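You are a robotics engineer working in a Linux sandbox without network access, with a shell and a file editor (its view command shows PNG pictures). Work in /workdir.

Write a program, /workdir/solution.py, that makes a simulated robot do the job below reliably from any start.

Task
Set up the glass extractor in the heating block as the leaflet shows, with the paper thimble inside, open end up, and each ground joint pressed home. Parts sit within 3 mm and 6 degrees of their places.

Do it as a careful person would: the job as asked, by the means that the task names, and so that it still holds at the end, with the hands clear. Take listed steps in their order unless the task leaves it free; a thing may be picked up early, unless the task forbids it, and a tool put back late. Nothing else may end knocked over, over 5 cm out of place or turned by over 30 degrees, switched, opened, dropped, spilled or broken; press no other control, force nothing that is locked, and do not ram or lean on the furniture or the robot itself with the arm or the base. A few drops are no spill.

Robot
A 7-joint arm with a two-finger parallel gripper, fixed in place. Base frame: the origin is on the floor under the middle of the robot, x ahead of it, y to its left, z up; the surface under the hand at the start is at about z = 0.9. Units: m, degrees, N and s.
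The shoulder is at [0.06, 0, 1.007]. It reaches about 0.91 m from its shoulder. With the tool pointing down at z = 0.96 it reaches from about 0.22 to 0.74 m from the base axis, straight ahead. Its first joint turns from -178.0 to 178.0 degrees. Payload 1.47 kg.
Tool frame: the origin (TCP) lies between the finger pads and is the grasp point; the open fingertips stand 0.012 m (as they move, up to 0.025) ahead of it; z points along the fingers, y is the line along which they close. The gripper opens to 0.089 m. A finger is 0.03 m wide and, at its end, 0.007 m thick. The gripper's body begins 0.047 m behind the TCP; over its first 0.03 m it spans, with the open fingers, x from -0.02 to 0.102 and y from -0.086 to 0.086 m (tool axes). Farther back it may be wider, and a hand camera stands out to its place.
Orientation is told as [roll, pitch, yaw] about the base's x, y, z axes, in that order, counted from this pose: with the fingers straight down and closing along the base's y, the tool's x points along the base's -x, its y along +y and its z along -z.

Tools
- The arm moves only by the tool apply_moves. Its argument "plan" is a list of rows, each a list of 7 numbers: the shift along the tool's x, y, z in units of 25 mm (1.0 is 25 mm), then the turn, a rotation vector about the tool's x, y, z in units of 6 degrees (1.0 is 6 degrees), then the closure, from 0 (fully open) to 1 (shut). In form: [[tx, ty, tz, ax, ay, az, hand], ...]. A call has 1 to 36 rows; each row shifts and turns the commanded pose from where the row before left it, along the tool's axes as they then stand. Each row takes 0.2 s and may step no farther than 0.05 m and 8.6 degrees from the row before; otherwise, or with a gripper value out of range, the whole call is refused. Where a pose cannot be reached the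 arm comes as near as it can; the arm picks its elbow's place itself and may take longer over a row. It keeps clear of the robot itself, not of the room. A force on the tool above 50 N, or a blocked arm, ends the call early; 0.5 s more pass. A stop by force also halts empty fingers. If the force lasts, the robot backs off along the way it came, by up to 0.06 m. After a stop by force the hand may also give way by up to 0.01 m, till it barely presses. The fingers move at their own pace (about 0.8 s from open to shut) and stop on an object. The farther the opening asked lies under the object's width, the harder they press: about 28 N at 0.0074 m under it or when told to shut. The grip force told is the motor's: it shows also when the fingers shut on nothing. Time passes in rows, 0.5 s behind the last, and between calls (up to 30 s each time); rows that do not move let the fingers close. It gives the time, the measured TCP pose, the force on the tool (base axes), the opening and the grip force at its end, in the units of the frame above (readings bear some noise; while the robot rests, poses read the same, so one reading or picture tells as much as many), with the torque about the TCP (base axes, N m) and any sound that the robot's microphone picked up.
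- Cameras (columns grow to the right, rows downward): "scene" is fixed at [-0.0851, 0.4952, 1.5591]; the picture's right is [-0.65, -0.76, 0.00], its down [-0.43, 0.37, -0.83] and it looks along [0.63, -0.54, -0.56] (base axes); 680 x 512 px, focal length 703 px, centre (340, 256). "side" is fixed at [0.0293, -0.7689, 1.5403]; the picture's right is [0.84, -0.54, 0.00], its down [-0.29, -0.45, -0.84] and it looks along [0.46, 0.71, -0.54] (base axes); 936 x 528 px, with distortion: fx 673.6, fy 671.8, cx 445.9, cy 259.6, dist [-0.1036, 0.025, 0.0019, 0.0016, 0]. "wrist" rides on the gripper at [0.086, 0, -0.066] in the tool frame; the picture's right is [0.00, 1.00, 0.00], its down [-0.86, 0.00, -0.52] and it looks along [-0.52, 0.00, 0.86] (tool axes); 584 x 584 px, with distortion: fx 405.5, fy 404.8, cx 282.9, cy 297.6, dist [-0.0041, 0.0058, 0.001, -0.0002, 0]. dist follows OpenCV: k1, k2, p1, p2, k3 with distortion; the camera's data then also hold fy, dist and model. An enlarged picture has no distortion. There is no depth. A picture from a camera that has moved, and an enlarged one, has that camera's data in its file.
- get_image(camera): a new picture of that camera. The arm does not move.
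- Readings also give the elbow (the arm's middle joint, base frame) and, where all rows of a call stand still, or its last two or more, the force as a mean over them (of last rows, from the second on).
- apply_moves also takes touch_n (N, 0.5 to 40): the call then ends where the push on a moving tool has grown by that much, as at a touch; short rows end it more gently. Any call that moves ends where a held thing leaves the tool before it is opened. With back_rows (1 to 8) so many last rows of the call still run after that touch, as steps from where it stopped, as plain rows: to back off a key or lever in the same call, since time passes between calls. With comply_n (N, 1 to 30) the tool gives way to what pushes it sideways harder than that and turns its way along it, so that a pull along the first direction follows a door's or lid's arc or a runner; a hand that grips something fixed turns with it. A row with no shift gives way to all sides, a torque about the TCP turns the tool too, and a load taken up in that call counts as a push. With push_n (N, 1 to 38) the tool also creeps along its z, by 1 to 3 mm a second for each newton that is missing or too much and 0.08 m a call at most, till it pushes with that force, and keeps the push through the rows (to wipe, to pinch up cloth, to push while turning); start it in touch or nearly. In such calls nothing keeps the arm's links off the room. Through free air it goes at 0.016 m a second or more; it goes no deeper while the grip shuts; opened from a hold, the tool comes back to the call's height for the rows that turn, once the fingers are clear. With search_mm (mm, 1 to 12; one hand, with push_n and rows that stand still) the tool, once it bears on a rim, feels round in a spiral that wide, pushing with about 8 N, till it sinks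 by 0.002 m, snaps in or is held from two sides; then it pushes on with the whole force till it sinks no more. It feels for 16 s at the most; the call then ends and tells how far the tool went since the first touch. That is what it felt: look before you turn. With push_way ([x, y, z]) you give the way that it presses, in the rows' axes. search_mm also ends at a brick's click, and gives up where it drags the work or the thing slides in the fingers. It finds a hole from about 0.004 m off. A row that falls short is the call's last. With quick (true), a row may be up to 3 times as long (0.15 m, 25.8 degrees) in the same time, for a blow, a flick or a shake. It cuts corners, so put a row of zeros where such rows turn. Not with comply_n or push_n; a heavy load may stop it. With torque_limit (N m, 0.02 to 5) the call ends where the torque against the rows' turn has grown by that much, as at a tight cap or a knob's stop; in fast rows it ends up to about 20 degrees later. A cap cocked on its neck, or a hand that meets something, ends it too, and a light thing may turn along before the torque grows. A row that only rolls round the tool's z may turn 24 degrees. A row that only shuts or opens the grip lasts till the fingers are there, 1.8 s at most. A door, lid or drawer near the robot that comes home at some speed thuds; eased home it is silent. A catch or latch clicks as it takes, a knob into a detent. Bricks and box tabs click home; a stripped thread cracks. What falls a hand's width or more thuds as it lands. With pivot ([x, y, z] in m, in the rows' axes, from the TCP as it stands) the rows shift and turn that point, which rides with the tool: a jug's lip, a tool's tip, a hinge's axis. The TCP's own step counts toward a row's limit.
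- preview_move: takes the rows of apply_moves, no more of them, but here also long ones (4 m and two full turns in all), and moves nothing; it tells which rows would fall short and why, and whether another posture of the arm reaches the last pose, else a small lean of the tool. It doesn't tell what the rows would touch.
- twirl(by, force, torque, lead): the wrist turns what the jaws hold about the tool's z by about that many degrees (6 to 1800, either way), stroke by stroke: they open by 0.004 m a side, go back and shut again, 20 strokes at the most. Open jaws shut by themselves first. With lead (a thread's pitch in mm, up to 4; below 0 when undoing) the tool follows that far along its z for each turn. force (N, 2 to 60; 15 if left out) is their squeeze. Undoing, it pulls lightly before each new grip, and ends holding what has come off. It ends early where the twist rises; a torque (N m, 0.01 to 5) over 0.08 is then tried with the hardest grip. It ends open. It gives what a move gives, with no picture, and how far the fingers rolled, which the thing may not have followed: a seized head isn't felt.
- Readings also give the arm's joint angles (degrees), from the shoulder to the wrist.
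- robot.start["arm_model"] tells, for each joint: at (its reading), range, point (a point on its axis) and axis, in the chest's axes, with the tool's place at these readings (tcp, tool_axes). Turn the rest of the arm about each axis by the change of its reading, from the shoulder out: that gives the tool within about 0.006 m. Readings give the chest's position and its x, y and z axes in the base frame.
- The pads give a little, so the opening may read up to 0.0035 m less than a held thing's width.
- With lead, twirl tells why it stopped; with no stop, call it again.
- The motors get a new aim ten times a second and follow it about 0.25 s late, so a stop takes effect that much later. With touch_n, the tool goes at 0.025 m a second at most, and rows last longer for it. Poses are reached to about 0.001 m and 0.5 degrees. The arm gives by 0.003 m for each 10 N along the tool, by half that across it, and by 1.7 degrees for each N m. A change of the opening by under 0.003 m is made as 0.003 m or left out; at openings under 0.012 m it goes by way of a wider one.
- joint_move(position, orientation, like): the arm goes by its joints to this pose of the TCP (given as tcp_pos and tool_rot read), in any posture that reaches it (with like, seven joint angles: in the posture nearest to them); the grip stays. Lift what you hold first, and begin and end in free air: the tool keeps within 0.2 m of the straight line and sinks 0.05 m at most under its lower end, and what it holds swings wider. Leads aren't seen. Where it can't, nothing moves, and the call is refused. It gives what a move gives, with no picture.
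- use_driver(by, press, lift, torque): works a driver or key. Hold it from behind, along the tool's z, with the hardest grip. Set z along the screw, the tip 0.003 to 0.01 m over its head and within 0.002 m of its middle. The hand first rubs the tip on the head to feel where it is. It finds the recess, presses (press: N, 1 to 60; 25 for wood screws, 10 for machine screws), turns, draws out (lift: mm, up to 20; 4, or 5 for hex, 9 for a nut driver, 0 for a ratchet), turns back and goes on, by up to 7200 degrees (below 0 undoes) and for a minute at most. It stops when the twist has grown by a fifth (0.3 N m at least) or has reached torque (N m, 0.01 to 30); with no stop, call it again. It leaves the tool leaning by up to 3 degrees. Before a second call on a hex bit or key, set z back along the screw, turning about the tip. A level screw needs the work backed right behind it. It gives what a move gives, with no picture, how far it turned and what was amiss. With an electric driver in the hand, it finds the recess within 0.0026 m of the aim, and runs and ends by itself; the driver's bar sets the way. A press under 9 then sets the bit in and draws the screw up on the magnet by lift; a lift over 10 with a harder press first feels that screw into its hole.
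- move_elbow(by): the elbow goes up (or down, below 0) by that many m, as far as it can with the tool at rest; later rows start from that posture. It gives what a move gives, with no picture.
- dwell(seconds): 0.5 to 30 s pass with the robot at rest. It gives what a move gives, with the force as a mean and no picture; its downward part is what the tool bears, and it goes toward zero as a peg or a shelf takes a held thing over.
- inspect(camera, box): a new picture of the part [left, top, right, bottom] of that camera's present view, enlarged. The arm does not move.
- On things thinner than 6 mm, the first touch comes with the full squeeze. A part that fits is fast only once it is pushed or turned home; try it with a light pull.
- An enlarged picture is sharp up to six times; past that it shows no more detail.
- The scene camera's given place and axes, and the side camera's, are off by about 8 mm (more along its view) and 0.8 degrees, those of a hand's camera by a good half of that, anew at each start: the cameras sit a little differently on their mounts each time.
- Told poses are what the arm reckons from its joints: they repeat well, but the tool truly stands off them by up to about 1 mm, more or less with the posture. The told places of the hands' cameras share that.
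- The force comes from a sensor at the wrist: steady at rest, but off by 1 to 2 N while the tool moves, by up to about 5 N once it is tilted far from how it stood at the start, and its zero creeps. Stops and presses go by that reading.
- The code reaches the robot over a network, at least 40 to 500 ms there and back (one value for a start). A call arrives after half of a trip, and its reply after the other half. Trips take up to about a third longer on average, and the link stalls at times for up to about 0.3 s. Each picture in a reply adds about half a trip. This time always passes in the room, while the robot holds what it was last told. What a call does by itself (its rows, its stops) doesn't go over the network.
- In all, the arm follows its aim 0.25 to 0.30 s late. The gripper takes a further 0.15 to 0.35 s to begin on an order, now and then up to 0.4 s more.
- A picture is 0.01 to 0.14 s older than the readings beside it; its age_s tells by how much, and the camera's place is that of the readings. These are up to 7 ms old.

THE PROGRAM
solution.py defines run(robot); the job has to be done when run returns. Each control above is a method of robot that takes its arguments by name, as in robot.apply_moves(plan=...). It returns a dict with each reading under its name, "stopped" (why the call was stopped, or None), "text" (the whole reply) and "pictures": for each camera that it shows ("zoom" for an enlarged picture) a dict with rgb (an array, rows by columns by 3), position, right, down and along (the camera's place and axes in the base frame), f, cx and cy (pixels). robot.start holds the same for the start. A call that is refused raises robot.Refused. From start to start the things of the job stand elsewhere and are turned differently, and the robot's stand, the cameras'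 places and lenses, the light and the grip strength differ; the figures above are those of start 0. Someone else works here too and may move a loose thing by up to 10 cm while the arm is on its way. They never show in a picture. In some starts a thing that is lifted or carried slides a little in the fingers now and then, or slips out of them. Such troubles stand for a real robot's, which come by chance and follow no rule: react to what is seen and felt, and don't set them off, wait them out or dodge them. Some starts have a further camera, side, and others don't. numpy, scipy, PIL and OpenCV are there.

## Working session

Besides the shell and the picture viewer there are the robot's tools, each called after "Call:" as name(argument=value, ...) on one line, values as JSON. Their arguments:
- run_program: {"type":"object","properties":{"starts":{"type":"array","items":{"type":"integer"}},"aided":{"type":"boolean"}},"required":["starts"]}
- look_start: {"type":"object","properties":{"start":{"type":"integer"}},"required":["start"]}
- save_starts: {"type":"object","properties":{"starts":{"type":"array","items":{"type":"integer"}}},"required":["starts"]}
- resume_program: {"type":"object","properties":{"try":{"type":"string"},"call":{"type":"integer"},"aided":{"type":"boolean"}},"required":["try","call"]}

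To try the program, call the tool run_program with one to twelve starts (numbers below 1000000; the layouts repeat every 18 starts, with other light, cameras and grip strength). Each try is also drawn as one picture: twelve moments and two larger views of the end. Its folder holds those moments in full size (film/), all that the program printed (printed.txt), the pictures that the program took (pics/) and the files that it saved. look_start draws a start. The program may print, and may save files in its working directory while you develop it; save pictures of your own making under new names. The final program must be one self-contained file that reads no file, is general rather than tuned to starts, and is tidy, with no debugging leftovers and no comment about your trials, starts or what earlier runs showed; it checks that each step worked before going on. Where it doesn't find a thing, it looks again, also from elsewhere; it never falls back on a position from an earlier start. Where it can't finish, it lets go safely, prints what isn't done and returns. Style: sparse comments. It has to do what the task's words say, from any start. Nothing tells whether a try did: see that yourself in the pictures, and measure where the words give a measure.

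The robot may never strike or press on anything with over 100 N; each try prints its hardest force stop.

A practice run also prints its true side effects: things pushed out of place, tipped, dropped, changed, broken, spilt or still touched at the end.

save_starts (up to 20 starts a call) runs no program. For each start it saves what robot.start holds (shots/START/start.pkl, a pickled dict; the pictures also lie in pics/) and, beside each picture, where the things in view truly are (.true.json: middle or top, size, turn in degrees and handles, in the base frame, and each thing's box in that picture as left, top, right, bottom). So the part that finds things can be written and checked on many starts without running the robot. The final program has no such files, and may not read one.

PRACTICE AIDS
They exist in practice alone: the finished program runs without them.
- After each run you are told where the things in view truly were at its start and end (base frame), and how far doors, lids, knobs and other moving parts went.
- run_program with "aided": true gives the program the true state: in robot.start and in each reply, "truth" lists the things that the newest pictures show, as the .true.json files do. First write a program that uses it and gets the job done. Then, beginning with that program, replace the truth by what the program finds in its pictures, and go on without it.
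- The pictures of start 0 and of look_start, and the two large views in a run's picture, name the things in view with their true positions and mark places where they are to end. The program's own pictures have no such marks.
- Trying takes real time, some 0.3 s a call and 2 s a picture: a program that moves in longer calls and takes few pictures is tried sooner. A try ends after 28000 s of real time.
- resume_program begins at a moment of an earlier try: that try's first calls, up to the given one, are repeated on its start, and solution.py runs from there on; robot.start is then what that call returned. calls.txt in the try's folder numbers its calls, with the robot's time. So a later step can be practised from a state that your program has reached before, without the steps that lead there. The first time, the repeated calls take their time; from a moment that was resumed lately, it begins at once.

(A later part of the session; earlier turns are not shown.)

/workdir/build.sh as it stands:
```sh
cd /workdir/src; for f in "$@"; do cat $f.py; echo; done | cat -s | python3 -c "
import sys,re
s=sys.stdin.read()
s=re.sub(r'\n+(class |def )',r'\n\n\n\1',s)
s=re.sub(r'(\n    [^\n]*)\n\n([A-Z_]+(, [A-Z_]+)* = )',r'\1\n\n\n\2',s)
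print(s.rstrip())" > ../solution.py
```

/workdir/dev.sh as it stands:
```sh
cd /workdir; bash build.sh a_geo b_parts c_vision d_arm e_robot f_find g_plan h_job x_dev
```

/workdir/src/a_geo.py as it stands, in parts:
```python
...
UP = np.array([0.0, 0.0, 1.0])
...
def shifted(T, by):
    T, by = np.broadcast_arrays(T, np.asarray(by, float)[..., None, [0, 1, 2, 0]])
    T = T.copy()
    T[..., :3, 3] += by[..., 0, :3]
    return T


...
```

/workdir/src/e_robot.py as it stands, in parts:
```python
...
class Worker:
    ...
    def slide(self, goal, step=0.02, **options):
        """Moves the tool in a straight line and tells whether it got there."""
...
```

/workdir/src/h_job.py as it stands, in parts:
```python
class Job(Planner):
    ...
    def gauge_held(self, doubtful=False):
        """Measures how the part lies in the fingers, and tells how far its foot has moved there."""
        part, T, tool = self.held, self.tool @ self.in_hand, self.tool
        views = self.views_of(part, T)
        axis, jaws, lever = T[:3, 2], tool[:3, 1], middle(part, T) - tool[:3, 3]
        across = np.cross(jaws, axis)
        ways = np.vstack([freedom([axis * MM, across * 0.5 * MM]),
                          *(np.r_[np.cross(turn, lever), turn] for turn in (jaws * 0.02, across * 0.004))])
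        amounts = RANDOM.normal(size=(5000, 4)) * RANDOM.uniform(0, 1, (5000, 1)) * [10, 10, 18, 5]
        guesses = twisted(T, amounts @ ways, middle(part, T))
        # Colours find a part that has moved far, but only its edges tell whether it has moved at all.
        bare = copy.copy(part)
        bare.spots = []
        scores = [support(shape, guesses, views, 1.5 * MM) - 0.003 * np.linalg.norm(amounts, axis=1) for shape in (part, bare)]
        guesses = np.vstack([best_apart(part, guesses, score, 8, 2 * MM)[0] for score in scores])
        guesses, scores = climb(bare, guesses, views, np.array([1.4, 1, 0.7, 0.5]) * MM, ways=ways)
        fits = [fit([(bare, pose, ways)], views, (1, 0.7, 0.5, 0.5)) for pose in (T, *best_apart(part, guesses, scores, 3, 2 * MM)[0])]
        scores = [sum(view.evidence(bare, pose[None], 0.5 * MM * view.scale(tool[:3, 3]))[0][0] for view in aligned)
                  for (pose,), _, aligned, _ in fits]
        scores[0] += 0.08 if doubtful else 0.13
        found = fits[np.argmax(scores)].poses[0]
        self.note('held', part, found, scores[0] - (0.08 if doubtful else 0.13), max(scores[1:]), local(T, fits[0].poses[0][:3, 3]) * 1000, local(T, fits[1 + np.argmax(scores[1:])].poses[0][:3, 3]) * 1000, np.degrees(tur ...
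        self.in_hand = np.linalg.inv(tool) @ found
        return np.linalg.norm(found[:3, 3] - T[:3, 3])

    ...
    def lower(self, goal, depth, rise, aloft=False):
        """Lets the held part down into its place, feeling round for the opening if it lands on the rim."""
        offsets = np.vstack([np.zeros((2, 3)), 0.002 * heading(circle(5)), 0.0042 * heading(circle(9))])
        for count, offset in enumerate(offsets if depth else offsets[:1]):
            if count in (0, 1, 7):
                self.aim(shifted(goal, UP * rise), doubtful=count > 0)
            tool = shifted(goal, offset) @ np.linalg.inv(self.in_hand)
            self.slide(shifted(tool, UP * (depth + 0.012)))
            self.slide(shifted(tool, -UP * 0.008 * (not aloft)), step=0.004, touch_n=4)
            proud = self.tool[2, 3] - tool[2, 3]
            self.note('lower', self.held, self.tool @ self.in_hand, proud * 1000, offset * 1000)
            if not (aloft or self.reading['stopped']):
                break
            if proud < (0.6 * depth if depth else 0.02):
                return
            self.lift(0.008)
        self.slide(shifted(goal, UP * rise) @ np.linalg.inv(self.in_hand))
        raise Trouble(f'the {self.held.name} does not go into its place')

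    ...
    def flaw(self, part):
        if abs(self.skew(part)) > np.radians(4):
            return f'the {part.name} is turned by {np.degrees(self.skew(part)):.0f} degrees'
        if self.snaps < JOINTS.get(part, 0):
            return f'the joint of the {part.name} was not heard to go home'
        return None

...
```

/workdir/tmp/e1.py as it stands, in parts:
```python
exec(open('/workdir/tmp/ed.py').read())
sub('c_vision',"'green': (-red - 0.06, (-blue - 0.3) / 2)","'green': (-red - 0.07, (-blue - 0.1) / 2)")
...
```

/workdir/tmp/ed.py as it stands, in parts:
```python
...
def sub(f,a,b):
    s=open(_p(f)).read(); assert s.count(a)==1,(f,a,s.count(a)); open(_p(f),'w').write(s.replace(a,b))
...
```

```bash
cd /workdir; cat src/f_find.py; cat sm.py; cat tmp/t47.py
```

```text
Sighting = namedtuple('Sighting', 'sureness pose views')
SURE_SCORES = {BLOCK: 0.3, HOLDER: 0.5, FLASK: 0.22, BODY: 0.25, THIMBLE: 0.33, CONDENSER: 0.4, TUBE: 0.29}


def upright(T):
    return T[..., 2, 2] > 0.98


def liberty(shape, T):
    """Ways in which a thing that rests so may be off, scaled to about 1 mm."""
    if not isinstance(shape, Part):
        return freedom(np.eye(3)[:2] * MM, [UP * 1.3 * MM / shape.span])
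    axis = T[:3, 2]
    if T[2, 2] > 0.9999:
        return freedom(np.eye(3)[:2] * MM)
    across = unit(np.cross(axis, UP))
    return freedom([1.5 * MM * axis, MM * across, 0.25 * MM * UP], [0.025 * np.cross(axis, across), 0.008 * across])


def standing(shape, spots):
    return frame(spots, UP, heading(RANDOM.uniform(0, 2 * np.pi, len(spots))))


def lying(part, spots, pitch=0.0):
    """Poses with random turns whose middle is one radius above each spot."""
    turn, roll = RANDOM.uniform(0, 2 * np.pi, (2, len(spots)))
    axis = heading(turn) * np.cos(pitch + 0 * turn)[:, None] + np.outer(np.sin(pitch + 0 * turn), UP)
    side = Rotation.from_rotvec(axis * roll[:, None]).apply(heading(turn + np.pi / 2))
    return frame(spots + UP * (part.radius - MM) - axis * part.length / 2, axis, side)


def rolled(poses, count):
    return (poses[:, None] @ frame(0.0, UP, heading(circle(count)))).reshape(-1, 4, 4)


def search(shape, poses, views, tolerance, count=4):
    """The best few of many guesses, each improved, with their scores."""
    poses, _ = best_apart(shape, poses, support(shape, poses, views, tolerance, 3), 40 * count, 2 * tolerance)
    poses, scores = climb(shape, poses, views, tolerance * np.array([0.9, 0.6]), 30)
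    poses, _ = best_apart(shape, poses, scores, 4 * count, 2 * tolerance)
    if shape.rods:
        ends = twisted(poses, np.c_[0 * poses[:, :3, 3], np.pi * poses[:, :3, 0]], middle(shape, poses))
        poses = climb(shape, np.vstack([poses, ends[ends[:, 2, 2] > -0.9]]), views, tolerance * np.array([0.9, 0.6]))[0]
    poses, scores = climb(shape, poses, views, tolerance * np.array([0.6, 0.45, 0.35, 0.3]))
    return best_apart(shape, poses, scores, count, 2 * tolerance)


def best_roll(part, T, views):
    """The pose turned about its axis so that the part's rods are where the pictures show them."""
    poses = rolled(T[None], 720)
    scores = support(part.pointer if upright(T) else part.arms, poses, views, 0.5 * MM)
    scores = sum(np.roll(scores, k) for k in range(-2, 3)) / 5
    return poses[scores.argmax()], scores.max()


def label_turn(T, views):
    """The block's turn as told by the dark label on its wall, and how plainly that label is seen."""
    out = heading(circle(720))
    wall = T[:3, 3] + BLOCK.radius * out + np.arange(14.5, 41)[:, None, None] * MM * UP
    dark, seen = np.zeros((2, len(out)))
    for view in views:
        grey = np.log(view.sample(view.project(wall)).mean(2) + 3)
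        contrast = np.minimum(grey[:3].mean(0), grey[-3:].mean(0)) - np.percentile(grey[6:21], 20, axis=0)
        facing = (unit(view.camera[:3, 3] - wall[13]) * out).sum(1)
        weight = np.maximum(facing - 0.12, 0) * view.shows(wall[0]) * view.shows(wall[-1])
        dark, seen = dark + weight * (np.clip(contrast / 0.5, 0, 1) - 0.5), seen + weight
    window = (np.arange(len(out))[:, None] + np.arange(-48, 49)) % len(out)
    match = (dark / (seen + 0.02))[window].mean(1)
    best = match.argmax()
    return azimuth(out[best]) + np.pi / 2, 2 * match[best]


class Finder(Worker):
    """Finds the things and keeps their poses up to date."""

    def spots(self, centres, reach, density):
        low, high = np.min(centres, 0) - reach, np.max(centres, 0) + reach
        spots = RANDOM.uniform(low, high, (int(density * np.prod((high - low)[:2])), 3))
        spots[:, 2] = self.bench.level
        return spots[np.abs(np.hypot(spots[:, 0], spots[:, 1]) - 0.58) < 0.32]

    def seat(self, part):
        base, height, _ = SEATS[part]
        return shifted(frame(self.bench.poses[base][:3, 3], UP, self.bench.poses[BLOCK][:3, 0]), UP * height)

    def hole(self, part):
        return self.bench.poses[HOLDER] @ frame(HOLES[part])

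    def resting(self, part, poses):
        """Those poses in which the part sinks into nothing and is borne on both sides of its middle."""
        gaps = self.bench.gaps(placed(poses, part.spine[:, :3]), PARTS) - part.spine[:, 3]
        borne = (np.maximum(gaps[:, :6].min(1), gaps[:, 5:].min(1)) < 0.008) | (poses[:, 2, 2] == 0) & (gaps.min(1) < 0.003)
        return poses[np.where(upright(poses), gaps[:, 5:].min(1) > -0.006, (gaps.min(1) > -0.008) & borne)]

    def guesses(self, shape, spots, anyhow):
        """Poses in which a thing may rest at these spots: its usual ones, or all."""
        if shape is LEAFLET:
            return frame(spots, UP, heading(azimuth(spots) - np.pi / 2 + RANDOM.uniform(-0.8, 0.8, len(spots))))
        if shape not in PARTS:
            return standing(shape, spots)
        poses = [lying(shape, spots) if shape.rods else standing(shape, spots)]
        if anyhow:
            gaps = self.bench.gaps(spots + UP * 0.04, PARTS)
            near = np.repeat(spots[gaps < 0.035], 4, 0)
            leaning = lying(shape, near, RANDOM.uniform(-1.1, 1.1, len(near)))
            leaning[:, 2, 3] += np.abs(leaning[:, 2, 2]) * (shape.length / 2 - 0.4 * shape.radius) - RANDOM.uniform(0, 0.01, len(near))
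            poses += [leaning, lying(shape, spots[gaps < 0.01] + UP * 2 * HOLDER.HALF[2]), standing(shape, spots[::8]) if shape.rods else lying(shape, spots)]
        poses = [self.resting(shape, kind) for kind in poses]
        places = ([self.hole(shape)] if shape in HOLES else []) + ([self.seat(shape)] if SEATS[shape][0] in self.bench.poses else [])
        for T in places:
            if np.linalg.norm((spots - T[:3, 3])[:, :2], axis=1).min() < 0.02:
                poses.append(standing(shape, T[:3, 3] + RANDOM.normal(size=(200, 3)) * [0.002, 0.002, 0]))
        return np.vstack(poses)

    def candidates(self, shape, views, anyhow=False):
        density, tolerance = {BLOCK: (2e4, 6), HOLDER: (1e5, 7), LEAFLET: (1e5, 8), BODY: (5e5, 3), CONDENSER: (2e5, 4)}.get(shape, (1e5, 3))
        for view in views:
            view.cover_only([placed(T, other.skin) for other, T in self.bench.poses.items()
                             if other not in (shape, BODY) and not (other in (BLOCK, HOLDER) and (anyhow or shape is TUBE))])
        spots = self.spots([view.camera[:3, 3] for view in views], 0.3, density)
        batches = (self.guesses(shape, batch, anyhow) for batch in np.array_split(spots, len(spots) // 20000 + 1))
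        poses = np.vstack([batch[np.argsort(-support(shape, batch, views, tolerance * MM, 3))[:1500]] for batch in batches])
        poses, scores = search(shape, poses, views, tolerance * MM, 6)
        if shape is HOLDER:
            poses, scores = climb(shape, rolled(poses, 2), views, np.array([4, 3, 2]) * MM)
        return best_apart(shape, poses, scores, 4, 0.065 if shape.rods else 0.02)

    def gauge(self, shape, T, views):
        """The pose near T that these close pictures show best, and how well."""
        if shape not in PARTS:
            poses = climb(shape, T[None], views, np.array([6, 4, 3, 2]) * MM)[0]
        else:
            near = climb(shape, np.tile(T, (30, 1, 1)), views, [3 * MM], 2)[0]
            spots = self.spots([middle(shape, T)], 0.025, 5e6 if shape.rods and not upright(T) else 2e6)
            poses = search(shape, np.vstack([near, self.guesses(shape, spots, T[2, 2] ** 2 > 0.01)]), views, 3 * MM)[0]
        results = []
        for pose in poses:
            (pose,), (score,), aligned, _ = fit([(shape, pose, 3 * liberty(shape, pose))], views, (1.4, 1, 0.7, 0.5, 0.5))
            pose, rods = best_roll(shape, pose, aligned) if shape.rods else (pose, 0)
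            # Straight lines pass for the walls of a lying body, but not for its side tubes.
            results.append((score + 0.4 * rods, pose, min(score, 0.7 * rods) if shape is BODY and not upright(pose) else score))
        return max(results, key=lambda result: result[0])[1:]

    def examine(self, shape, T):
        """Looks closely for a thing near T; a sureness of 1 leaves no doubt that it is there."""
        for _ in range(3):
            if shape is THIMBLE and T[2, 3] > self.bench.level + 0.08:
                dips = [90]
            else:
                dips = [52, 52, 52, 88] if upright(T) and shape.rods else [52, 52] if shape is TUBE else [65, 65]
            self.bench.poses[shape] = T
            views = self.close_ups(shape, T, dips)
            del self.bench.poses[shape]
            if not views:
                break
            found, score = self.gauge(shape, T, views)
            self.note('confirm', shape, found, score)
            moved, T = np.linalg.norm(middle(shape, found) - middle(shape, T)), found
            if moved < 0.02:
                return Sighting(score / SURE_SCORES[shape], T, views)
            if score < 0.6 * SURE_SCORES[shape]:
                break
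        return Sighting(0.0, T, [])

    def hunt(self, shape, views):
        for anyhow in (False, True):
            poses, scores = self.candidates(shape, views, anyhow)
            self.note('candidate', shape, poses[0], scores[0])
            yield from poses[scores > 0.1]

    def leads(self, shape):
        """Where a thing may be: first where it was last seen or put, then all over the bench."""
        yield from [T for other, T in self.bench.ghosts if other is shape]
        for sweep in range(3):
            yield from self.hunt(shape, self.overview(sweep))

    def locate(self, shape):
        self.set_opening(OPEN)
        if shape in self.bench.poses:
            self.bench.ghosts.insert(0, (shape, self.bench.poses.pop(shape)))
        best = Sighting(0.0, None, [])
        for T in self.leads(shape):
            best = max(best, self.examine(shape, T), key=lambda sighting: sighting.sureness)
            if best.sureness >= 1:
                break
        if best.sureness < 0.8:
            raise Trouble(f'the {shape.name} is nowhere to be seen')
        self.bench.poses[shape] = best.pose
        self.bench.ghosts = [ghost for ghost in self.bench.ghosts if ghost[0] is not shape]
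        if shape is BLOCK:
            self.read_label(best.views)

    def calibrate(self, shapes, views, widths):
        things = [(shape, self.bench.poses[shape], 10 * liberty(shape, self.bench.poses[shape])) for shape in shapes]
        found = fit(things, views, widths, self.wrist.error, 0.002)
        self.wrist.error, self.bench.level = found.mount, found.poses[0][2, 3]
        self.bench.poses.update(zip(shapes, found.poses))
        for view in views:
            view.camera = view.told @ found.mount

    def align(self, camera):
        """Finds how a fixed camera truly stands, from the large things, and tells whether that worked."""
        things = [(shape, self.bench.poses[shape], np.zeros((0, 6))) for shape in (BLOCK, HOLDER, LEAFLET)]
        spots = self.spots([middle(shape, T) for shape, T, _ in things], 0.1, 1e4)
        u, v = camera.lens.project(spots[camera.lens.shows(spots)]).astype(int).T
        camera.table_colour = np.median(camera.lens.logarithm()[v, u], 0)
        views = [self.picture_from(camera, middle(shape, T), 0.8 * shape.span + 0.04) for shape, T, _ in things]
        shifts = np.c_[(*grid(*[np.arange(-42, 43, 2) * MM] * 2),)] @ camera.lens.told[:3, :2].T
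        shift = shifts[sum(support(shape, shifted(T, shifts), [view], 3 * MM) for (shape, T, _), view in zip(things, views)).argmax()]
        for view in views:
            view.camera, view.doubt = shifted(view.camera, -shift), 0.0
        _, scores, _, camera.error = fit(things, views, (5, 4, 3, 2, 1.4, 1, 0.7, 0.7), np.linalg.inv(views[0].told) @ views[0].camera)
        self.note('align', BLOCK, self.bench.poses[BLOCK], camera.name, *scores, camera.error[:3, 3] * 1000, np.degrees(turn_between(np.eye(4), camera.error)))
        return np.median(scores) > 0.3

    def read_label(self, views):
        T = self.bench.poses[BLOCK]
        for dip in (35, 45, None):
            turn, plain = label_turn(T, views)
            if plain > 0.6:
                self.bench.poses[BLOCK] = frame(T[:3, 3], UP, heading(turn))
                return
            if dip:
                views = views + self.close_ups(BLOCK, T, [dip] * 4)
        raise Trouble('the label on the block cannot be read')

    def first_look(self):
        """Finds everything roughly, and how the hand camera sits on its mount."""
        self.bench.poses, self.bench.ghosts = {}, []
        for sweep in range(3):
            views = self.overview(sweep)
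            self.wrist.table_colour = np.median([view.table_colour for view in views], 0)
            for view in views:
                view.table_colour = self.wrist.table_colour
            for shape in (BLOCK, HOLDER, LEAFLET):
                poses, scores = self.candidates(shape, views)
                self.note('survey', shape, poses[0], scores[0])
                if scores[0] > 0.25:
                    self.bench.poses[shape] = poses[0]
            if len(self.bench.poses) == 3:
                break
        else:
            raise Trouble('the block, the holder or the leaflet is nowhere to be seen')
        for view in views:
            view.cover_only([])
        self.calibrate([BLOCK, HOLDER, LEAFLET], views, (6, 4, 3, 2, 1.4, 1))
        self.bench.poses[TUBE] = self.hole(TUBE)
        for part in (CONDENSER, FLASK, THIMBLE, BODY):
            poses, scores = self.candidates(part, views)
            self.note('survey', part, poses[0], scores[0])
            self.bench.poses[part] = poses[0]
        for view in views:
            view.cover_only([])
        close = self.close_ups(BLOCK, self.bench.poses[BLOCK], [52] * 4)
        self.calibrate([BLOCK, HOLDER], views + close, (3, 2, 1.4, 1, 0.7, 0.5, 0.5))
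        self.read_label(close)
        self.note('calibrated', BLOCK, self.bench.poses[BLOCK], 0)

    def survey(self):
        self.first_look()
        for shape in (HOLDER, BODY, CONDENSER, THIMBLE, TUBE):
            self.locate(shape)
        self.park()
        cameras = [Camera(self.robot, name) for name in self.robot.start['pictures'] if name != 'wrist']
        self.fixed = [camera for camera in cameras if self.align(camera)]
import sys,glob,re
for d in sorted(glob.glob('/workdir/runs/%s*'%sys.argv[1]),key=lambda d:int(d.split('start')[1])):
    out=[]
    for l in open(d+'/log.txt'):
        l=re.sub(r' +',' ',l.rstrip()).replace('[ ','[').replace(' ]',']').replace(' tilt 0.0/0','')
        f=l.split()
        if len(f)<5: continue
        tag,name=f[3],f[4]; e=re.search(r'e\[(.*?)\]',l); e=[float(x) for x in e[1].split()] if e else [0]; big=max(map(abs,e))
        dy=re.search(r'dyaw (\S+)',l); dy=float(dy[1]) if dy else 0; lie=re.search(r'tilt (\S+)/',l); lie=lie and float(lie[1])>20
        short=f[0]+' '+' '.join(f[3:])
        if l.startswith(' #'):
            if re.search('heard: (?!snap)|left the|like off|stopped|above|touch_n=8',l): out.append(l[:220])
        elif tag=='survey':
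            if big>26 or name=='holder' and abs(dy)>5: out.append(short)
        elif tag=='confirm':
            if big>(5 if lie or name=='thimble' else 2.5) or not lie and abs(dy)>2.5 or float(f[-1])<0.3: out.append(short)
        elif tag=='hover':
            if float(f[-1])<0.25: out.append(short)
        elif tag=='held':
            if big>3.2: out.append(short)
        elif tag=='base':
            if float(f[-1])<0.35: out.append(short)
        elif tag=='lower':
            if abs(float(f[5]))>2.5: out.append(short.split(' [')[0])
        elif tag=='align':
            sc=[float(x) for x in re.search(r'(scene|side) (\S+) (\S+)',l).groups()[1:]]
            if min(sc)<0.45: out.append(short)
        elif tag=='move':
            if name in('body','condenser') and '0.914' in l or 'tight' in l or re.search(r'0\.9[0-4]\d* *\]',l) and name!='flask': out.append(f[0]+' mv '+name[:4]+' '+l.split(name)[1].split(' to')[0].strip())
        elif tag=='calibrated':
            if big>2 or abs(dy)>1.5: out.append(short)
        elif tag=='candidate': out.append(f[0]+' cand %.0f %s'%(big,f[-1]))
        else: out.append(short[:200] if l[0].isdigit() else l[:200])
    print('==',d.split('/')[-1],' | '.join(out)[:int(sys.argv[2]) if len(sys.argv)>2 else 1300])
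# end errors from the last truth in the logs
import pickle,glob,sys,numpy as np
for f in [f for f in sorted(glob.glob('/workdir/runs/*/log.pkl')) if f.split('/')[3][:3]>=sys.argv[1]]:
    try: st,L,N=pickle.load(open(f,'rb'))
    except Exception: continue
    t=L[-1][3]; g=lambda n:np.array(t[n]['centre']); yaw=lambda n:t[n]['yaw']; wr=lambda a:(a+180)%360-180
    if g('drying tube')[2]<1.2: continue
    b=np.radians(yaw('extractor body')); ax=g('extractor body')[:2]-0.004*np.array([np.cos(b),np.sin(b)])
    d=lambda a,b:1000*np.linalg.norm(a[:2]-b[:2])
    print(f.split('/')[3].ljust(12),'flask %.1f thimble %.1f (to block %.1f) tilt %.0f z %.4f | yaw body %.1f cond %.1f rel %.1f | tube %.1f z %.4f'%(d(g('extraction flask'),g('heating block')),d(g('paper thimble'),ax),d(g('paper thimble'),g('heating block')),t['paper thimble']['tilt'],g('paper thimble')[2],wr(yaw('extractor body')-yaw('heating block')),wr(yaw('coil condenser')-yaw('heating block')),wr(yaw('coil condenser')-yaw('extractor body')),d(g('drying tube'),g('heating block')),g('drying tube')[2]))
```

```bash
cd /workdir; python3 tmp/t47.py 022; cat tmp/ed.py; grep -h "lower thimble" runs/025*/log.txt | head -20; cat tmp/t53.py
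```

```text
022_start10  flask 1.0 thimble 1.9 (to block 2.2) tilt 0 z 1.0410 | yaw body 0.0 cond 0.0 rel 0.0 | tube 1.0 z 1.2070
022_start2   flask 1.4 thimble 1.1 (to block 1.4) tilt 0 z 1.0410 | yaw body 1.0 cond 0.0 rel -1.0 | tube 1.4 z 1.2070
022_start3   flask 1.4 thimble 1.2 (to block 2.0) tilt 1 z 1.0410 | yaw body 0.0 cond 0.0 rel 0.0 | tube 1.4 z 1.2070
022_start7   flask 1.4 thimble 0.6 (to block 1.4) tilt 0 z 1.0410 | yaw body 1.0 cond 1.0 rel 0.0 | tube 1.4 z 1.2070
022_start8   flask 0.0 thimble 1.0 (to block 1.0) tilt 0 z 1.0410 | yaw body -1.0 cond 3.0 rel 4.0 | tube 0.0 z 1.2070
022_start9   flask 0.0 thimble 0.9 (to block 1.0) tilt 0 z 1.0410 | yaw body 3.0 cond -3.0 rel -6.0 | tube 0.0 z 1.2070
023_start13  flask 0.0 thimble 1.2 (to block 1.0) tilt 1 z 1.0410 | yaw body 0.0 cond 0.0 rel 0.0 | tube 0.0 z 1.2070
023_start14  flask 1.4 thimble 0.4 (to block 1.4) tilt 0 z 1.0410 | yaw body -1.0 cond 0.0 rel 1.0 | tube 1.4 z 1.2070
023_start17  flask 1.0 thimble 0.4 (to block 1.4) tilt 0 z 1.0410 | yaw body 0.0 cond -1.0 rel -1.0 | tube 1.0 z 1.2070
024_start11  flask 1.0 thimble 1.2 (to block 3.0) tilt 0 z 1.0410 | yaw body 0.0 cond 0.0 rel 0.0 | tube 1.0 z 1.2070
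024_start12  flask 1.0 thimble 1.9 (to block 1.4) tilt 0 z 1.0410 | yaw body 1.0 cond 0.0 rel -1.0 | tube 1.0 z 1.2070
024_start15  flask 0.0 thimble 0.4 (to block 1.0) tilt 0 z 1.0410 | yaw body -1.0 cond -1.0 rel 0.0 | tube 0.0 z 1.2070
024_start16  flask 0.0 thimble 2.1 (to block 3.0) tilt 0 z 1.0410 | yaw body 0.0 cond 0.0 rel 0.0 | tube 0.0 z 1.2070
024_start18  flask 0.0 thimble 1.0 (to block 0.0) tilt 0 z 1.0410 | yaw body 0.0 cond 2.0 rel 2.0 | tube 0.0 z 1.2070
024_start6   flask 0.0 thimble 1.3 (to block 1.0) tilt 0 z 1.0410 | yaw body 0.0 cond 1.0 rel 1.0 | tube 0.0 z 1.2070
025_start19  flask 1.0 thimble 0.7 (to block 1.4) tilt 0 z 1.0410 | yaw body -1.0 cond 0.0 rel 1.0 | tube 1.0 z 1.2070
025_start20  flask 1.0 thimble 1.7 (to block 0.0) tilt 0 z 1.0410 | yaw body -1.0 cond 0.0 rel 1.0 | tube 1.0 z 1.2070
025_start21  flask 0.0 thimble 1.9 (to block 2.2) tilt 0 z 1.0410 | yaw body 1.0 cond -1.0 rel -2.0 | tube 0.0 z 1.2070
025_start22  flask 1.0 thimble 1.2 (to block 1.0) tilt 0 z 1.0410 | yaw body 0.0 cond -1.0 rel -1.0 | tube 1.0 z 1.2070
025_start23  flask 1.4 thimble 0.5 (to block 1.4) tilt 0 z 1.0410 | yaw body 0.0 cond -1.0 rel -1.0 | tube 1.4 z 1.2070
025_start24  flask 1.0 thimble 0.2 (to block 1.0) tilt 0 z 1.0410 | yaw body 0.0 cond 0.0 rel 0.0 | tube 1.0 z 1.2070
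025_start25  flask 1.4 thimble 2.9 (to block 3.0) tilt 0 z 1.0410 | yaw body -1.0 cond 0.0 rel 1.0 | tube 1.4 z 1.2070
025_start27  flask 1.0 thimble 1.1 (to block 2.0) tilt 0 z 1.0410 | yaw body 6.0 cond 2.0 rel -4.0 | tube 1.0 z 1.2070
def _p(f): return '/workdir/src/'+f+('' if f.endswith('.py') else '.py')
def sub(f,a,b):
    s=open(_p(f)).read(); assert s.count(a)==1,(f,a,s.count(a)); open(_p(f),'w').write(s.replace(a,b))
def between(f,a,b,new):
    s=open(_p(f)).read(); i=s.index(a); j=s.index(b,i) if b else len(s); open(_p(f),'w').write(s[:i]+new+s[j:])
38 t283 p74 lower thimble  0.37 [0. 0. 0.]
38 t320 p74 lower thimble  -0.25 [0. 0. 0.]
48 t430 p105 lower thimble  -0.13 [0. 0. 0.]
39 t291 p77 lower thimble  0.05 [0. 0. 0.]
38 t305 p74 lower thimble  0.12 [0. 0. 0.]
46 t492 p101 lower thimble  0.07 [0. 0. 0.]
38 t292 p74 lower thimble  -0.85 [0. 0. 0.]
41 t346 p79 lower thimble  0.26 [0. 0. 0.]
# where the thimble lands relative to the body's mouth, in the axes of the tool that let it go
exec(open('tmp/common.py').read())
import glob
RIM=Shape('rim',120); RIM.arc(20.4,120,(0,1),(1,0)); RIM.skin=BODY.skin
def one(run):
    try: w,L,N=loadrun(os.path.dirname(run))
    except Exception: return []
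    out=[]
    for i,x in enumerate(N):
        if x[0]=='confirm' and x[1]=='thimble' and x[2][2,3]>1 and N[i-1][0]=='lower':
            s,T,n,M=at(w,N,i); v=mkview(L[n-1],M); B=w.bench.poses[BODY]
            f=fit([(THIMBLE,T,3*liberty(THIMBLE,T)),(RIM,B,3*liberty(BODY,B))],[v],(1,0.7,0.5,0.4))
            rel=N[i-1][2]; tool=rel@np.linalg.inv(N[i-1][7]); y=tool[:3,1]; xx=np.cross(y,UP); xx*=np.sign(xx@tool[:3,2]+1e-3*xx@tool[:3,0]); A=np.array([xx,y])
            mv=[m for m in N[:i] if m[0]=='move'][-1]
            out.append('%-12s off %s |%.1f|  rim-belief %s  rel-belief %s  tilt at release %s grip %d z %.3f'%(os.path.basename(os.path.dirname(run)),A@(f.poses[0]-f.poses[1])[:3,3]*1000,np.linalg.norm((f.poses[0]-f.poses[1])[:2,3])*1000,A@(f.poses[1]-B)[:3,3]*1000,A@(rel-B)[:3,3]*1000,np.degrees(A@rel[:3,2]).round(1),np.degrees(np.arccos(-tool[2,2])).round(),rel[2,3]))
    return out
print('\n'.join(sum(pmap(one,sorted(glob.glob('/workdir/runs/02[1-9]*/log.pkl'))),[])))
```

```bash
cd /workdir; bash dev.sh; python3 tmp/t53.py
```

```text
021_start0   off [-0.53 -0.3 ] |0.6|  rim-belief [0.2  0.79]  rel-belief [0.94 0.86]  tilt at release [-0.1 -0. ] grip 1 z 1.056
021_start1   off [0.4  0.22] |0.4|  rim-belief [0.05 0.96]  rel-belief [0.17 0.52]  tilt at release [0.1 0. ] grip 0 z 1.056
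021_start3   off [0.03 0.6 ] |0.5|  rim-belief [ 0.03 -0.35]  rel-belief [-0.05  0.18]  tilt at release [-0.2 -0. ] grip 1 z 1.054
021_start4   off [0.25 1.5 ] |1.6|  rim-belief [-0.32 -0.3 ]  rel-belief [-0.49 -0.28]  tilt at release [-0.1  0. ] grip 0 z 1.055
021_start5   off [ 0.13 -0.7 ] |0.7|  rim-belief [-0.12 -0.24]  rel-belief [-0.29 -0.13]  tilt at release [-0.4  0. ] grip 1 z 1.057
022_start10  off [-2.    0.53] |2.1|  rim-belief [-0.02 -0.16]  rel-belief [0.57 0.03]  tilt at release [ 0.1 -0. ] grip 0 z 1.056
022_start2   off [-0.38  0.28] |0.5|  rim-belief [ 0.34 -0.15]  rel-belief [-0.69  0.05]  tilt at release [-0. -0.] grip 0 z 1.056
022_start3   off [0.58 0.58] |0.9|  rim-belief [ 0.26 -0.18]  rel-belief [0.42 0.11]  tilt at release [-0.1  0. ] grip 0 z 1.055
022_start7   off [-2.61 -0.42] |2.6|  rim-belief [-0.29 -0.41]  rel-belief [-0.19 -0.  ]  tilt at release [-0. -0.] grip 0 z 1.055
022_start8   off [ 0.97 -0.18] |1.0|  rim-belief [0.27 0.01]  rel-belief [-0.12  0.56]  tilt at release [0.1 0. ] grip 0 z 1.056
022_start9   off [0.26 0.59] |0.7|  rim-belief [-0.43 -0.01]  rel-belief [-0.04  0.45]  tilt at release [ 0.1 -0. ] grip 63 z 1.055
023_start13  off [1.75 0.7 ] |1.9|  rim-belief [ 0.22 -0.01]  rel-belief [ 0.24 -0.94]  tilt at release [ 0.1 -0. ] grip 0 z 1.056
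023_start14  off [-0.06  0.25] |0.2|  rim-belief [ 0.06 -0.07]  rel-belief [-0.41 -0.18]  tilt at release [-0.  0.] grip 1 z 1.056
023_start17  off [-0.63  0.92] |1.1|  rim-belief [ 0.2  -0.37]  rel-belief [-0.41  0.29]  tilt at release [ 0.4 -0. ] grip 60 z 1.056
024_start11  off [-0.12 -2.05] |1.8|  rim-belief [0.2  0.13]  rel-belief [ 0.19 -1.52]  tilt at release [-0.1 -0.1] grip 0 z 1.056
024_start12  off [-0.14 -2.32] |2.1|  rim-belief [0.36 0.02]  rel-belief [ 0.03 -1.8 ]  tilt at release [ 0.1 -0.1] grip 0 z 1.057
024_start15  off [ 0.34 -0.15] |0.3|  rim-belief [-0.17  0.08]  rel-belief [ 0.22 -1.11]  tilt at release [-0.1 -0. ] grip 0 z 1.054
024_start16  off [ 0.41 -2.02] |2.2|  rim-belief [-0.21 -0.16]  rel-belief [0.31 0.17]  tilt at release [-0.2  0. ] grip 60 z 1.057
024_start18  off [ 0.27 -0.14] |0.3|  rim-belief [0.13 0.22]  rel-belief [-0.24  0.34]  tilt at release [-0.1  0. ] grip 1 z 1.055
024_start6   off [-0.1   0.84] |0.8|  rim-belief [ 0.18 -0.19]  rel-belief [-0.22  0.66]  tilt at release [-0.  -0.1] grip 0 z 1.057
025_start19  off [-0.11 -0.44] |0.5|  rim-belief [0.4  0.21]  rel-belief [-0.04  0.4 ]  tilt at release [-0.  0.] grip 0 z 1.056
025_start20  off [0.75 0.87] |1.2|  rim-belief [0.34 0.31]  rel-belief [0.31 0.31]  tilt at release [-0.3  0. ] grip 0 z 1.056
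025_start21  off [-0.22  2.16] |2.1|  rim-belief [-0.2 -0. ]  rel-belief [ 0.  -0.1]  tilt at release [0. 0.] grip 0 z 1.056
025_start22  off [0.15 1.06] |1.1|  rim-belief [-0.1   0.24]  rel-belief [-0.29 -0.24]  tilt at release [-0.1  0. ] grip 0 z 1.057
025_start23  off [ 0.14 -0.23] |0.2|  rim-belief [-0.4  -0.08]  rel-belief [ 0.13 -0.64]  tilt at release [ 0.1 -0. ] grip 0 z 1.056
025_start24  off [-0.06 -0.48] |0.4|  rim-belief [0.02 0.01]  rel-belief [ 0.04 -0.44]  tilt at release [-0.1  0.1] grip 0 z 1.056
025_start25  off [0.77 1.86] |2.0|  rim-belief [-0.08  0.4 ]  rel-belief [ 0.51 -0.07]  tilt at release [-0.2  0. ] grip 1 z 1.054
025_start27  off [-0.9  -1.22] |1.5|  rim-belief [-0.63 -0.49]  rel-belief [ 0.55 -1.16]  tilt at release [ 0.1 -0. ] grip 61 z 1.057
```

```bash
cd /workdir; cat > tmp/e60.py <<'EOF'
exec(open('/workdir/tmp/ed.py').read())
sub('h_job',"""            self.slide(shifted(tool, -UP * 0.008 * (not aloft)), step=0.004, touch_n=4)
""","""            self.slide(shifted(tool, UP * (0.002 if aloft else -0.008)), step=0.004, touch_n=4)
            if aloft and not self.reading['stopped']:
                self.slide(tool, touch_n=4)
""")
sub('h_job',"scores[0] += 0.08 if doubtful else 0.13","scores[0] += 0.1 if doubtful else 0.13")
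sub('h_job',"(0.08 if doubtful else 0.13)","(0.1 if doubtful else 0.13)")
sub('h_job',"np.radians(4)","np.radians(3)")
EOF
python3 tmp/e60.py; bash dev.sh; python3 -c "import solution"
```

```text
(no output)
```

```bash
cd /workdir; cat > final.sh <<'EOF'
cd /workdir; bash build.sh a_geo b_parts c_vision d_arm e_robot f_find g_plan h_job
grep -v -E '^\s*(self|job)\.note\(' solution.py > tmp/final.py; cp tmp/final.py solution.py; python3 -c "import solution"; wc -l solution.py
EOF
bash final.sh; awk 'length>120' solution.py | wc -l; python3 - <<'EOF'
import ast,re,collections
s=open('/workdir/solution.py').read(); t=ast.parse(s)
names=collections.Counter(re.findall(r'[A-Za-z_]\w*',s))
for n in ast.walk(t):
    if isinstance(n,(ast.FunctionDef,ast.ClassDef)) and names[n.name]<2: print('unused def',n.name)
    if isinstance(n,ast.FunctionDef):
        st={x.id for x in ast.walk(n) if isinstance(x,ast.Name) and isinstance(x.ctx,ast.Store)}|{a.arg for a in n.args.args}
        ld={x.id for x in ast.walk(n) if isinstance(x,ast.Name) and isinstance(x.ctx,ast.Load)}
        u=st-ld-{'_','self'}
        if u: print(n.name,u)
    if isinstance(n,ast.Attribute) and isinstance(n.ctx,ast.Store) and names[n.attr]<2: print('attr',n.attr)
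for n in t.body:
    if isinstance(n,ast.Assign):
        for x in ast.walk(n):
            if isinstance(x,ast.Name) and isinstance(x.ctx,ast.Store) and names[x.id]<2: print('const',x.id)
EOF
for f in a_geo b_parts c_vision d_arm e_robot f_find g_plan h_job; do awk -v f=$f 'length>120 && !/\.note\(/{print f":"NR": "$0}' src/$f.py; done
```

```text
1528 solution.py
60
standing {'shape'}
unused def run
b_parts:35:             self.walls = np.vstack([self.walls, [*(a + t * (b - a)) * MM, *unit(b - a), (radius_a + t * (radius_b - radius_a)) * MM,
b_parts:58:         facing = np.maximum(np.einsum('nmk,mk->nm', sight, edges[:, 6:9]), np.einsum('nmk,mk->nm', sight, edges[:, 9:12])) > 0
b_parts:148:         self.spot('white', [self.at(x, up) for x, up in zip(*grid([-190, -115, -85, -15, 15, 88, 110, 195], [18, 100]))], 0.5)
b_parts:155:         return corner_distance(np.abs(points[..., 0]) - 0.21, (points - self.FOOT * MM) @ self.FACE, points[..., 2] - 0.268,
b_parts:164: FLASK = Part('flask', [(25.5, 0, 0), (26.8, 1.5, 0.6), (28, 3, 0), (28, 38, 0.3), (23.7, 52, 0), (13.7, 63, 0), (14.5, 83, 0),
b_parts:174: BODY = Part('extractor body', [(8.8, 0, 0.6), (10.7, 2.5, 0), (11.7, 22, 0), (15, 22, 0), (16.4, 23.5, 0.6), (18.5, 27, 0),
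b_parts:185: CONDENSER = Part('condenser', [(11.8, 0, 0.6), (13.8, 2.5, 0), (14.7, 22, 0), (18.9, 22, 0.4), (18.9, 92.5, 0.7), (9.2, 101.7, 0.5),
b_parts:193: TUBE = Part('drying tube', [(4.8, 0, 0.4), (6, 1.5, 0), (7.2, 15, 0), (10.8, 15.3, 0), (13, 18, 0.3), (13, 42, 0.5), (13, 44.5, 0.8),
b_parts:206: GRIPS = {FLASK: [(0.066, 1, 0.031, 0)], THIMBLE: [(0.048, 1, 0.027, 0), (0.043, 1, 0.027, 0)], TUBE: [(0.028, 1, 0.026, 0)],
c_vision:51:         tests = {'wood': (red - 0.1, -blue - 0.15, 0.7 - red), 'red': ((red - 0.45) / 2,), 'blue': ((blue - red - 0.5) / 3, (b + 1.3) / 3),
c_vision:52:                  'teal': ((-red - 0.06) * 1.5, blue + 0.25, 0.7 - g), 'green': (-red - 0.07, (-blue - 0.1) / 2), 'white': (blue - 0.05,),
c_vision:63:             way = np.dstack([xx - yy, 2 * xy]) / (power + 4 * usual + 0.2 * cv2.dilate(power, np.ones((7, 7))))[..., None]
c_vision:87:         u, v = (np.clip(p[..., k] / depth * self.f + (self.centre[k] + 1.5), 0, self.size[k] + 1).astype(np.int32) for k in (0, 1))
c_vision:99:         whole = (shape.edges[:, 12].sum() * (0.8 if shape.glass else 1) + np.where(shape.walls[:, 9] == 0, 1, 0.6) @ np.maximum(shape.walls[:, 10], 0)) / every
c_vision:103:             tint = self.pick(self.field(colour, blur), placed(seen_from, spots.astype(np.float32))).reshape(len(poses), -1, either, 2).max(2)
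c_vision:147:         zoom = self.robot.inspect(camera=self.name, box=[int(b) for b in (*(at - half), *(at + half))])['pictures']['zoom']
d_arm:27:         return np.einsum('njab,jb->nja', turn, self.points) + links[..., :3, 3], np.einsum('njab,jb->nja', turn, self.axes)
d_arm:46:                 step = ease * (eased @ np.linalg.solve(eased.transpose(0, 2, 1) @ eased + 3e-4 * np.eye(6), error[..., None]))[..., 0]
d_arm:86:         rods = [(points[:, 0] - 0.3 * UP, points[:, 0], 0.1), (points[:, 0], points[:, 3], 0.08), (centres[5], wrist, 0.05)]
d_arm:96:                   + [(x, r, -back, r) for back, r, count in ((5, 5, 4), (13, 7, 3), (23, 8.5, 3), (35, 10, 2), (52, 15, 1))
d_arm:98: FINGER_OUTLINE = np.array([(x, y, z) for x in (-15, 16) for y, z in ((-0.3, 0.5), (7, 0.5), (13, -12), (25, -55), (0, -55))]) * MM
d_arm:99: PALM = np.array([(0, -25, -88, 24), (0, 0, -88, 24), (0, 25, -88, 24), (0, 0, -122, 46), (0, 0, -160, 52), (0, 0, -205, 56),
d_arm:125:                          np.maximum(self.REACH - np.hypot(points[..., 0], points[..., 1]), points[..., 2] - self.level - 0.45))
d_arm:139:         own = [(rod_gap(placed(tool, spheres[:, :3]), a[:, None], b[:, None]) - spheres[:, 3]).min(1) - r for a, b, r in rods]
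d_arm:146:         shift = (RANDOM.normal(size=(80, 2, 3)) * np.maximum(np.arange(80) - 10, 0)[:, None, None] * 0.002).clip(-0.25, 0.25)
e_robot:31:         if self.held and ('left the tool' in self.reading['text'] or self.reading['grip_width'] < self.held_width - 0.003):
e_robot:37:             self.bench.ghosts += [(part, T) for T in self.ends if np.linalg.norm((T - self.tool @ self.in_hand)[:2, 3]) < 0.06]
e_robot:92:         spheres = np.vstack([np.c_[placed(self.tool, spheres[:, :3]), spheres[:, 3]], np.c_[centres[0], np.full(len(centres[0]), 0.055)],
e_robot:101:         return [self.wrist.picture(size * at, size / 4, self.fingers()) for at in np.transpose(grid([0.25, 0.75], [0.25, 0.75]))]
e_robot:121:         way, down, roll, distance = grid(circle(12), np.radians([25, 40, 52, 64, 76, 88]), circle(4), 0.11 + span * np.array([1.1, 1.6]))
f_find:92:         borne = (np.maximum(gaps[:, :6].min(1), gaps[:, 5:].min(1)) < 0.008) | (poses[:, 2, 2] == 0) & (gaps.min(1) < 0.003)
f_find:106:             leaning[:, 2, 3] += np.abs(leaning[:, 2, 2]) * (shape.length / 2 - 0.4 * shape.radius) - RANDOM.uniform(0, 0.01, len(near))
f_find:107:             poses += [leaning, lying(shape, spots[gaps < 0.01] + UP * 2 * HOLDER.HALF[2]), standing(shape, spots[::8]) if shape.rods else lying(shape, spots)]
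f_find:109:         places = ([self.hole(shape)] if shape in HOLES else []) + ([self.seat(shape)] if SEATS[shape][0] in self.bench.poses else [])
f_find:116:         density, tolerance = {BLOCK: (2e4, 6), HOLDER: (1e5, 7), LEAFLET: (1e5, 8), BODY: (5e5, 3), CONDENSER: (2e5, 4)}.get(shape, (1e5, 3))
f_find:119:                              if other not in (shape, BODY) and not (other in (BLOCK, HOLDER) and (anyhow or shape is TUBE))])
f_find:122:         poses = np.vstack([batch[np.argsort(-support(shape, batch, views, tolerance * MM, 3))[:1500]] for batch in batches])
f_find:138:             (pose,), (score,), aligned, _ = fit([(shape, pose, 3 * liberty(shape, pose))], views, (1.4, 1, 0.7, 0.5, 0.5))
f_find:141:             results.append((score + 0.4 * rods, pose, min(score, 0.7 * rods) if shape is BODY and not upright(pose) else score))
f_find:209:         shift = shifts[sum(support(shape, shifted(T, shifts), [view], 3 * MM) for (shape, T, _), view in zip(things, views)).argmax()]
f_find:212:         _, scores, _, camera.error = fit(things, views, (5, 4, 3, 2, 1.4, 1, 0.7, 0.7), np.linalg.inv(views[0].told) @ views[0].camera)
g_plan:14:     contact = ((np.abs(axis[..., 0]) < 0.014) & (np.abs(tips_ahead(width)[:, None] - 0.018 - axis[..., 2]) < 0.017)).sum(1)
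g_plan:19:     keep = (contact > 4) & (part.distance(pads).min(1) > -0.0008) & ~((np.abs(axis[..., 0]) < 0.04) & (axis[..., 2] < -0.035)).any(1) & ((T @ poses)[:, 2, 2] < 0.05)
g_plan:37:         _, first, same = np.unique(np.c_[tools.reshape(-1, 16), widths].round(4) + 0.0, axis=0, return_index=True, return_inverse=True)
g_plan:43:             room[chosen] = np.min([self.bench.room(shifted(tools[chosen], UP * up), spheres, [part]) for up in (0, 0.02, rise)], 0)
g_plan:51:             cost[~found | (np.abs(high - low).max(1) > 0.6) | (np.minimum(self.bench.arm_room(low), self.bench.arm_room(high)) < 0.003)] = np.inf
g_plan:67:             hold, goal = grid(np.argsort(np.where(usable, costs + taking, np.inf))[:min(usable.sum(), 300)], np.arange(len(goals)))
g_plan:70:                 total = extra + costs[hold] + taking[hold] + goal_costs[goal] + leaving + 0.15 * np.abs(over_goal - over_part[hold]).sum(1)
g_plan:71:                 options += [Move(part, holds[h], widths[h], widths[h] + 2 * play, goals[goal[k]], depth, rise, over_part[h], over_goal[k], final, total[k])
g_plan:73:         others = Bench(self.arm, self.bench.level, {shape: pose for shape, pose in self.bench.poses.items() if shape is not part})
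g_plan:76:             if others.route(move.over_part, move.over_goal, loaded(part, in_hand, move.width), in_hand[:3, 2]) is not None:
g_plan:82:         corners = np.array([middle(shape, T) for shape, T in self.bench.poses.items()] + [self.origin[:3, 3]] + self.vacated)
g_plan:86:         costs = 100 * (0.03 - self.bench.gaps(ring, [part]).min((0, 2))) + 10 * np.abs(np.linalg.norm(spots[:, :2], axis=1) - 0.5)
g_plan:94:             goals = np.vstack([shifted(goals, UP * (BODY.length + 0.002 - edge - SEATS[part][1])) for edge, *_ in GRIPS[part]])
g_plan:95:         return Places(goals, 150 * (goals[:, 2, 3] - goals[:, 2, 3].min()), 0.02 if part is THIMBLE else SEATS[part][2], SEATS[part][2] + 0.018)
g_plan:102:         goals = frame(spots[spot], UP, heading(turn + azimuth(block[:3, 0]) + azimuth(spots[spot]) - azimuth(block[:3, 3])))
g_plan:106:         """Places to lie with room round them, best with the top towards the robot; across is the part's way to keep level."""
h_job:63:         scores = [support(shape, guesses, views, 1.5 * MM) - 0.003 * np.linalg.norm(amounts, axis=1) for shape in (part, bare)]
h_job:66:         fits = [fit([(bare, pose, ways)], views, (1, 0.7, 0.5, 0.5)) for pose in (T, *best_apart(part, guesses, scores, 3, 2 * MM)[0])]
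h_job:152:                 if np.isfinite(costs[k]) and self.travel(shifted(places.goals[k] @ grip, UP * places.rise), postures[k]):
```

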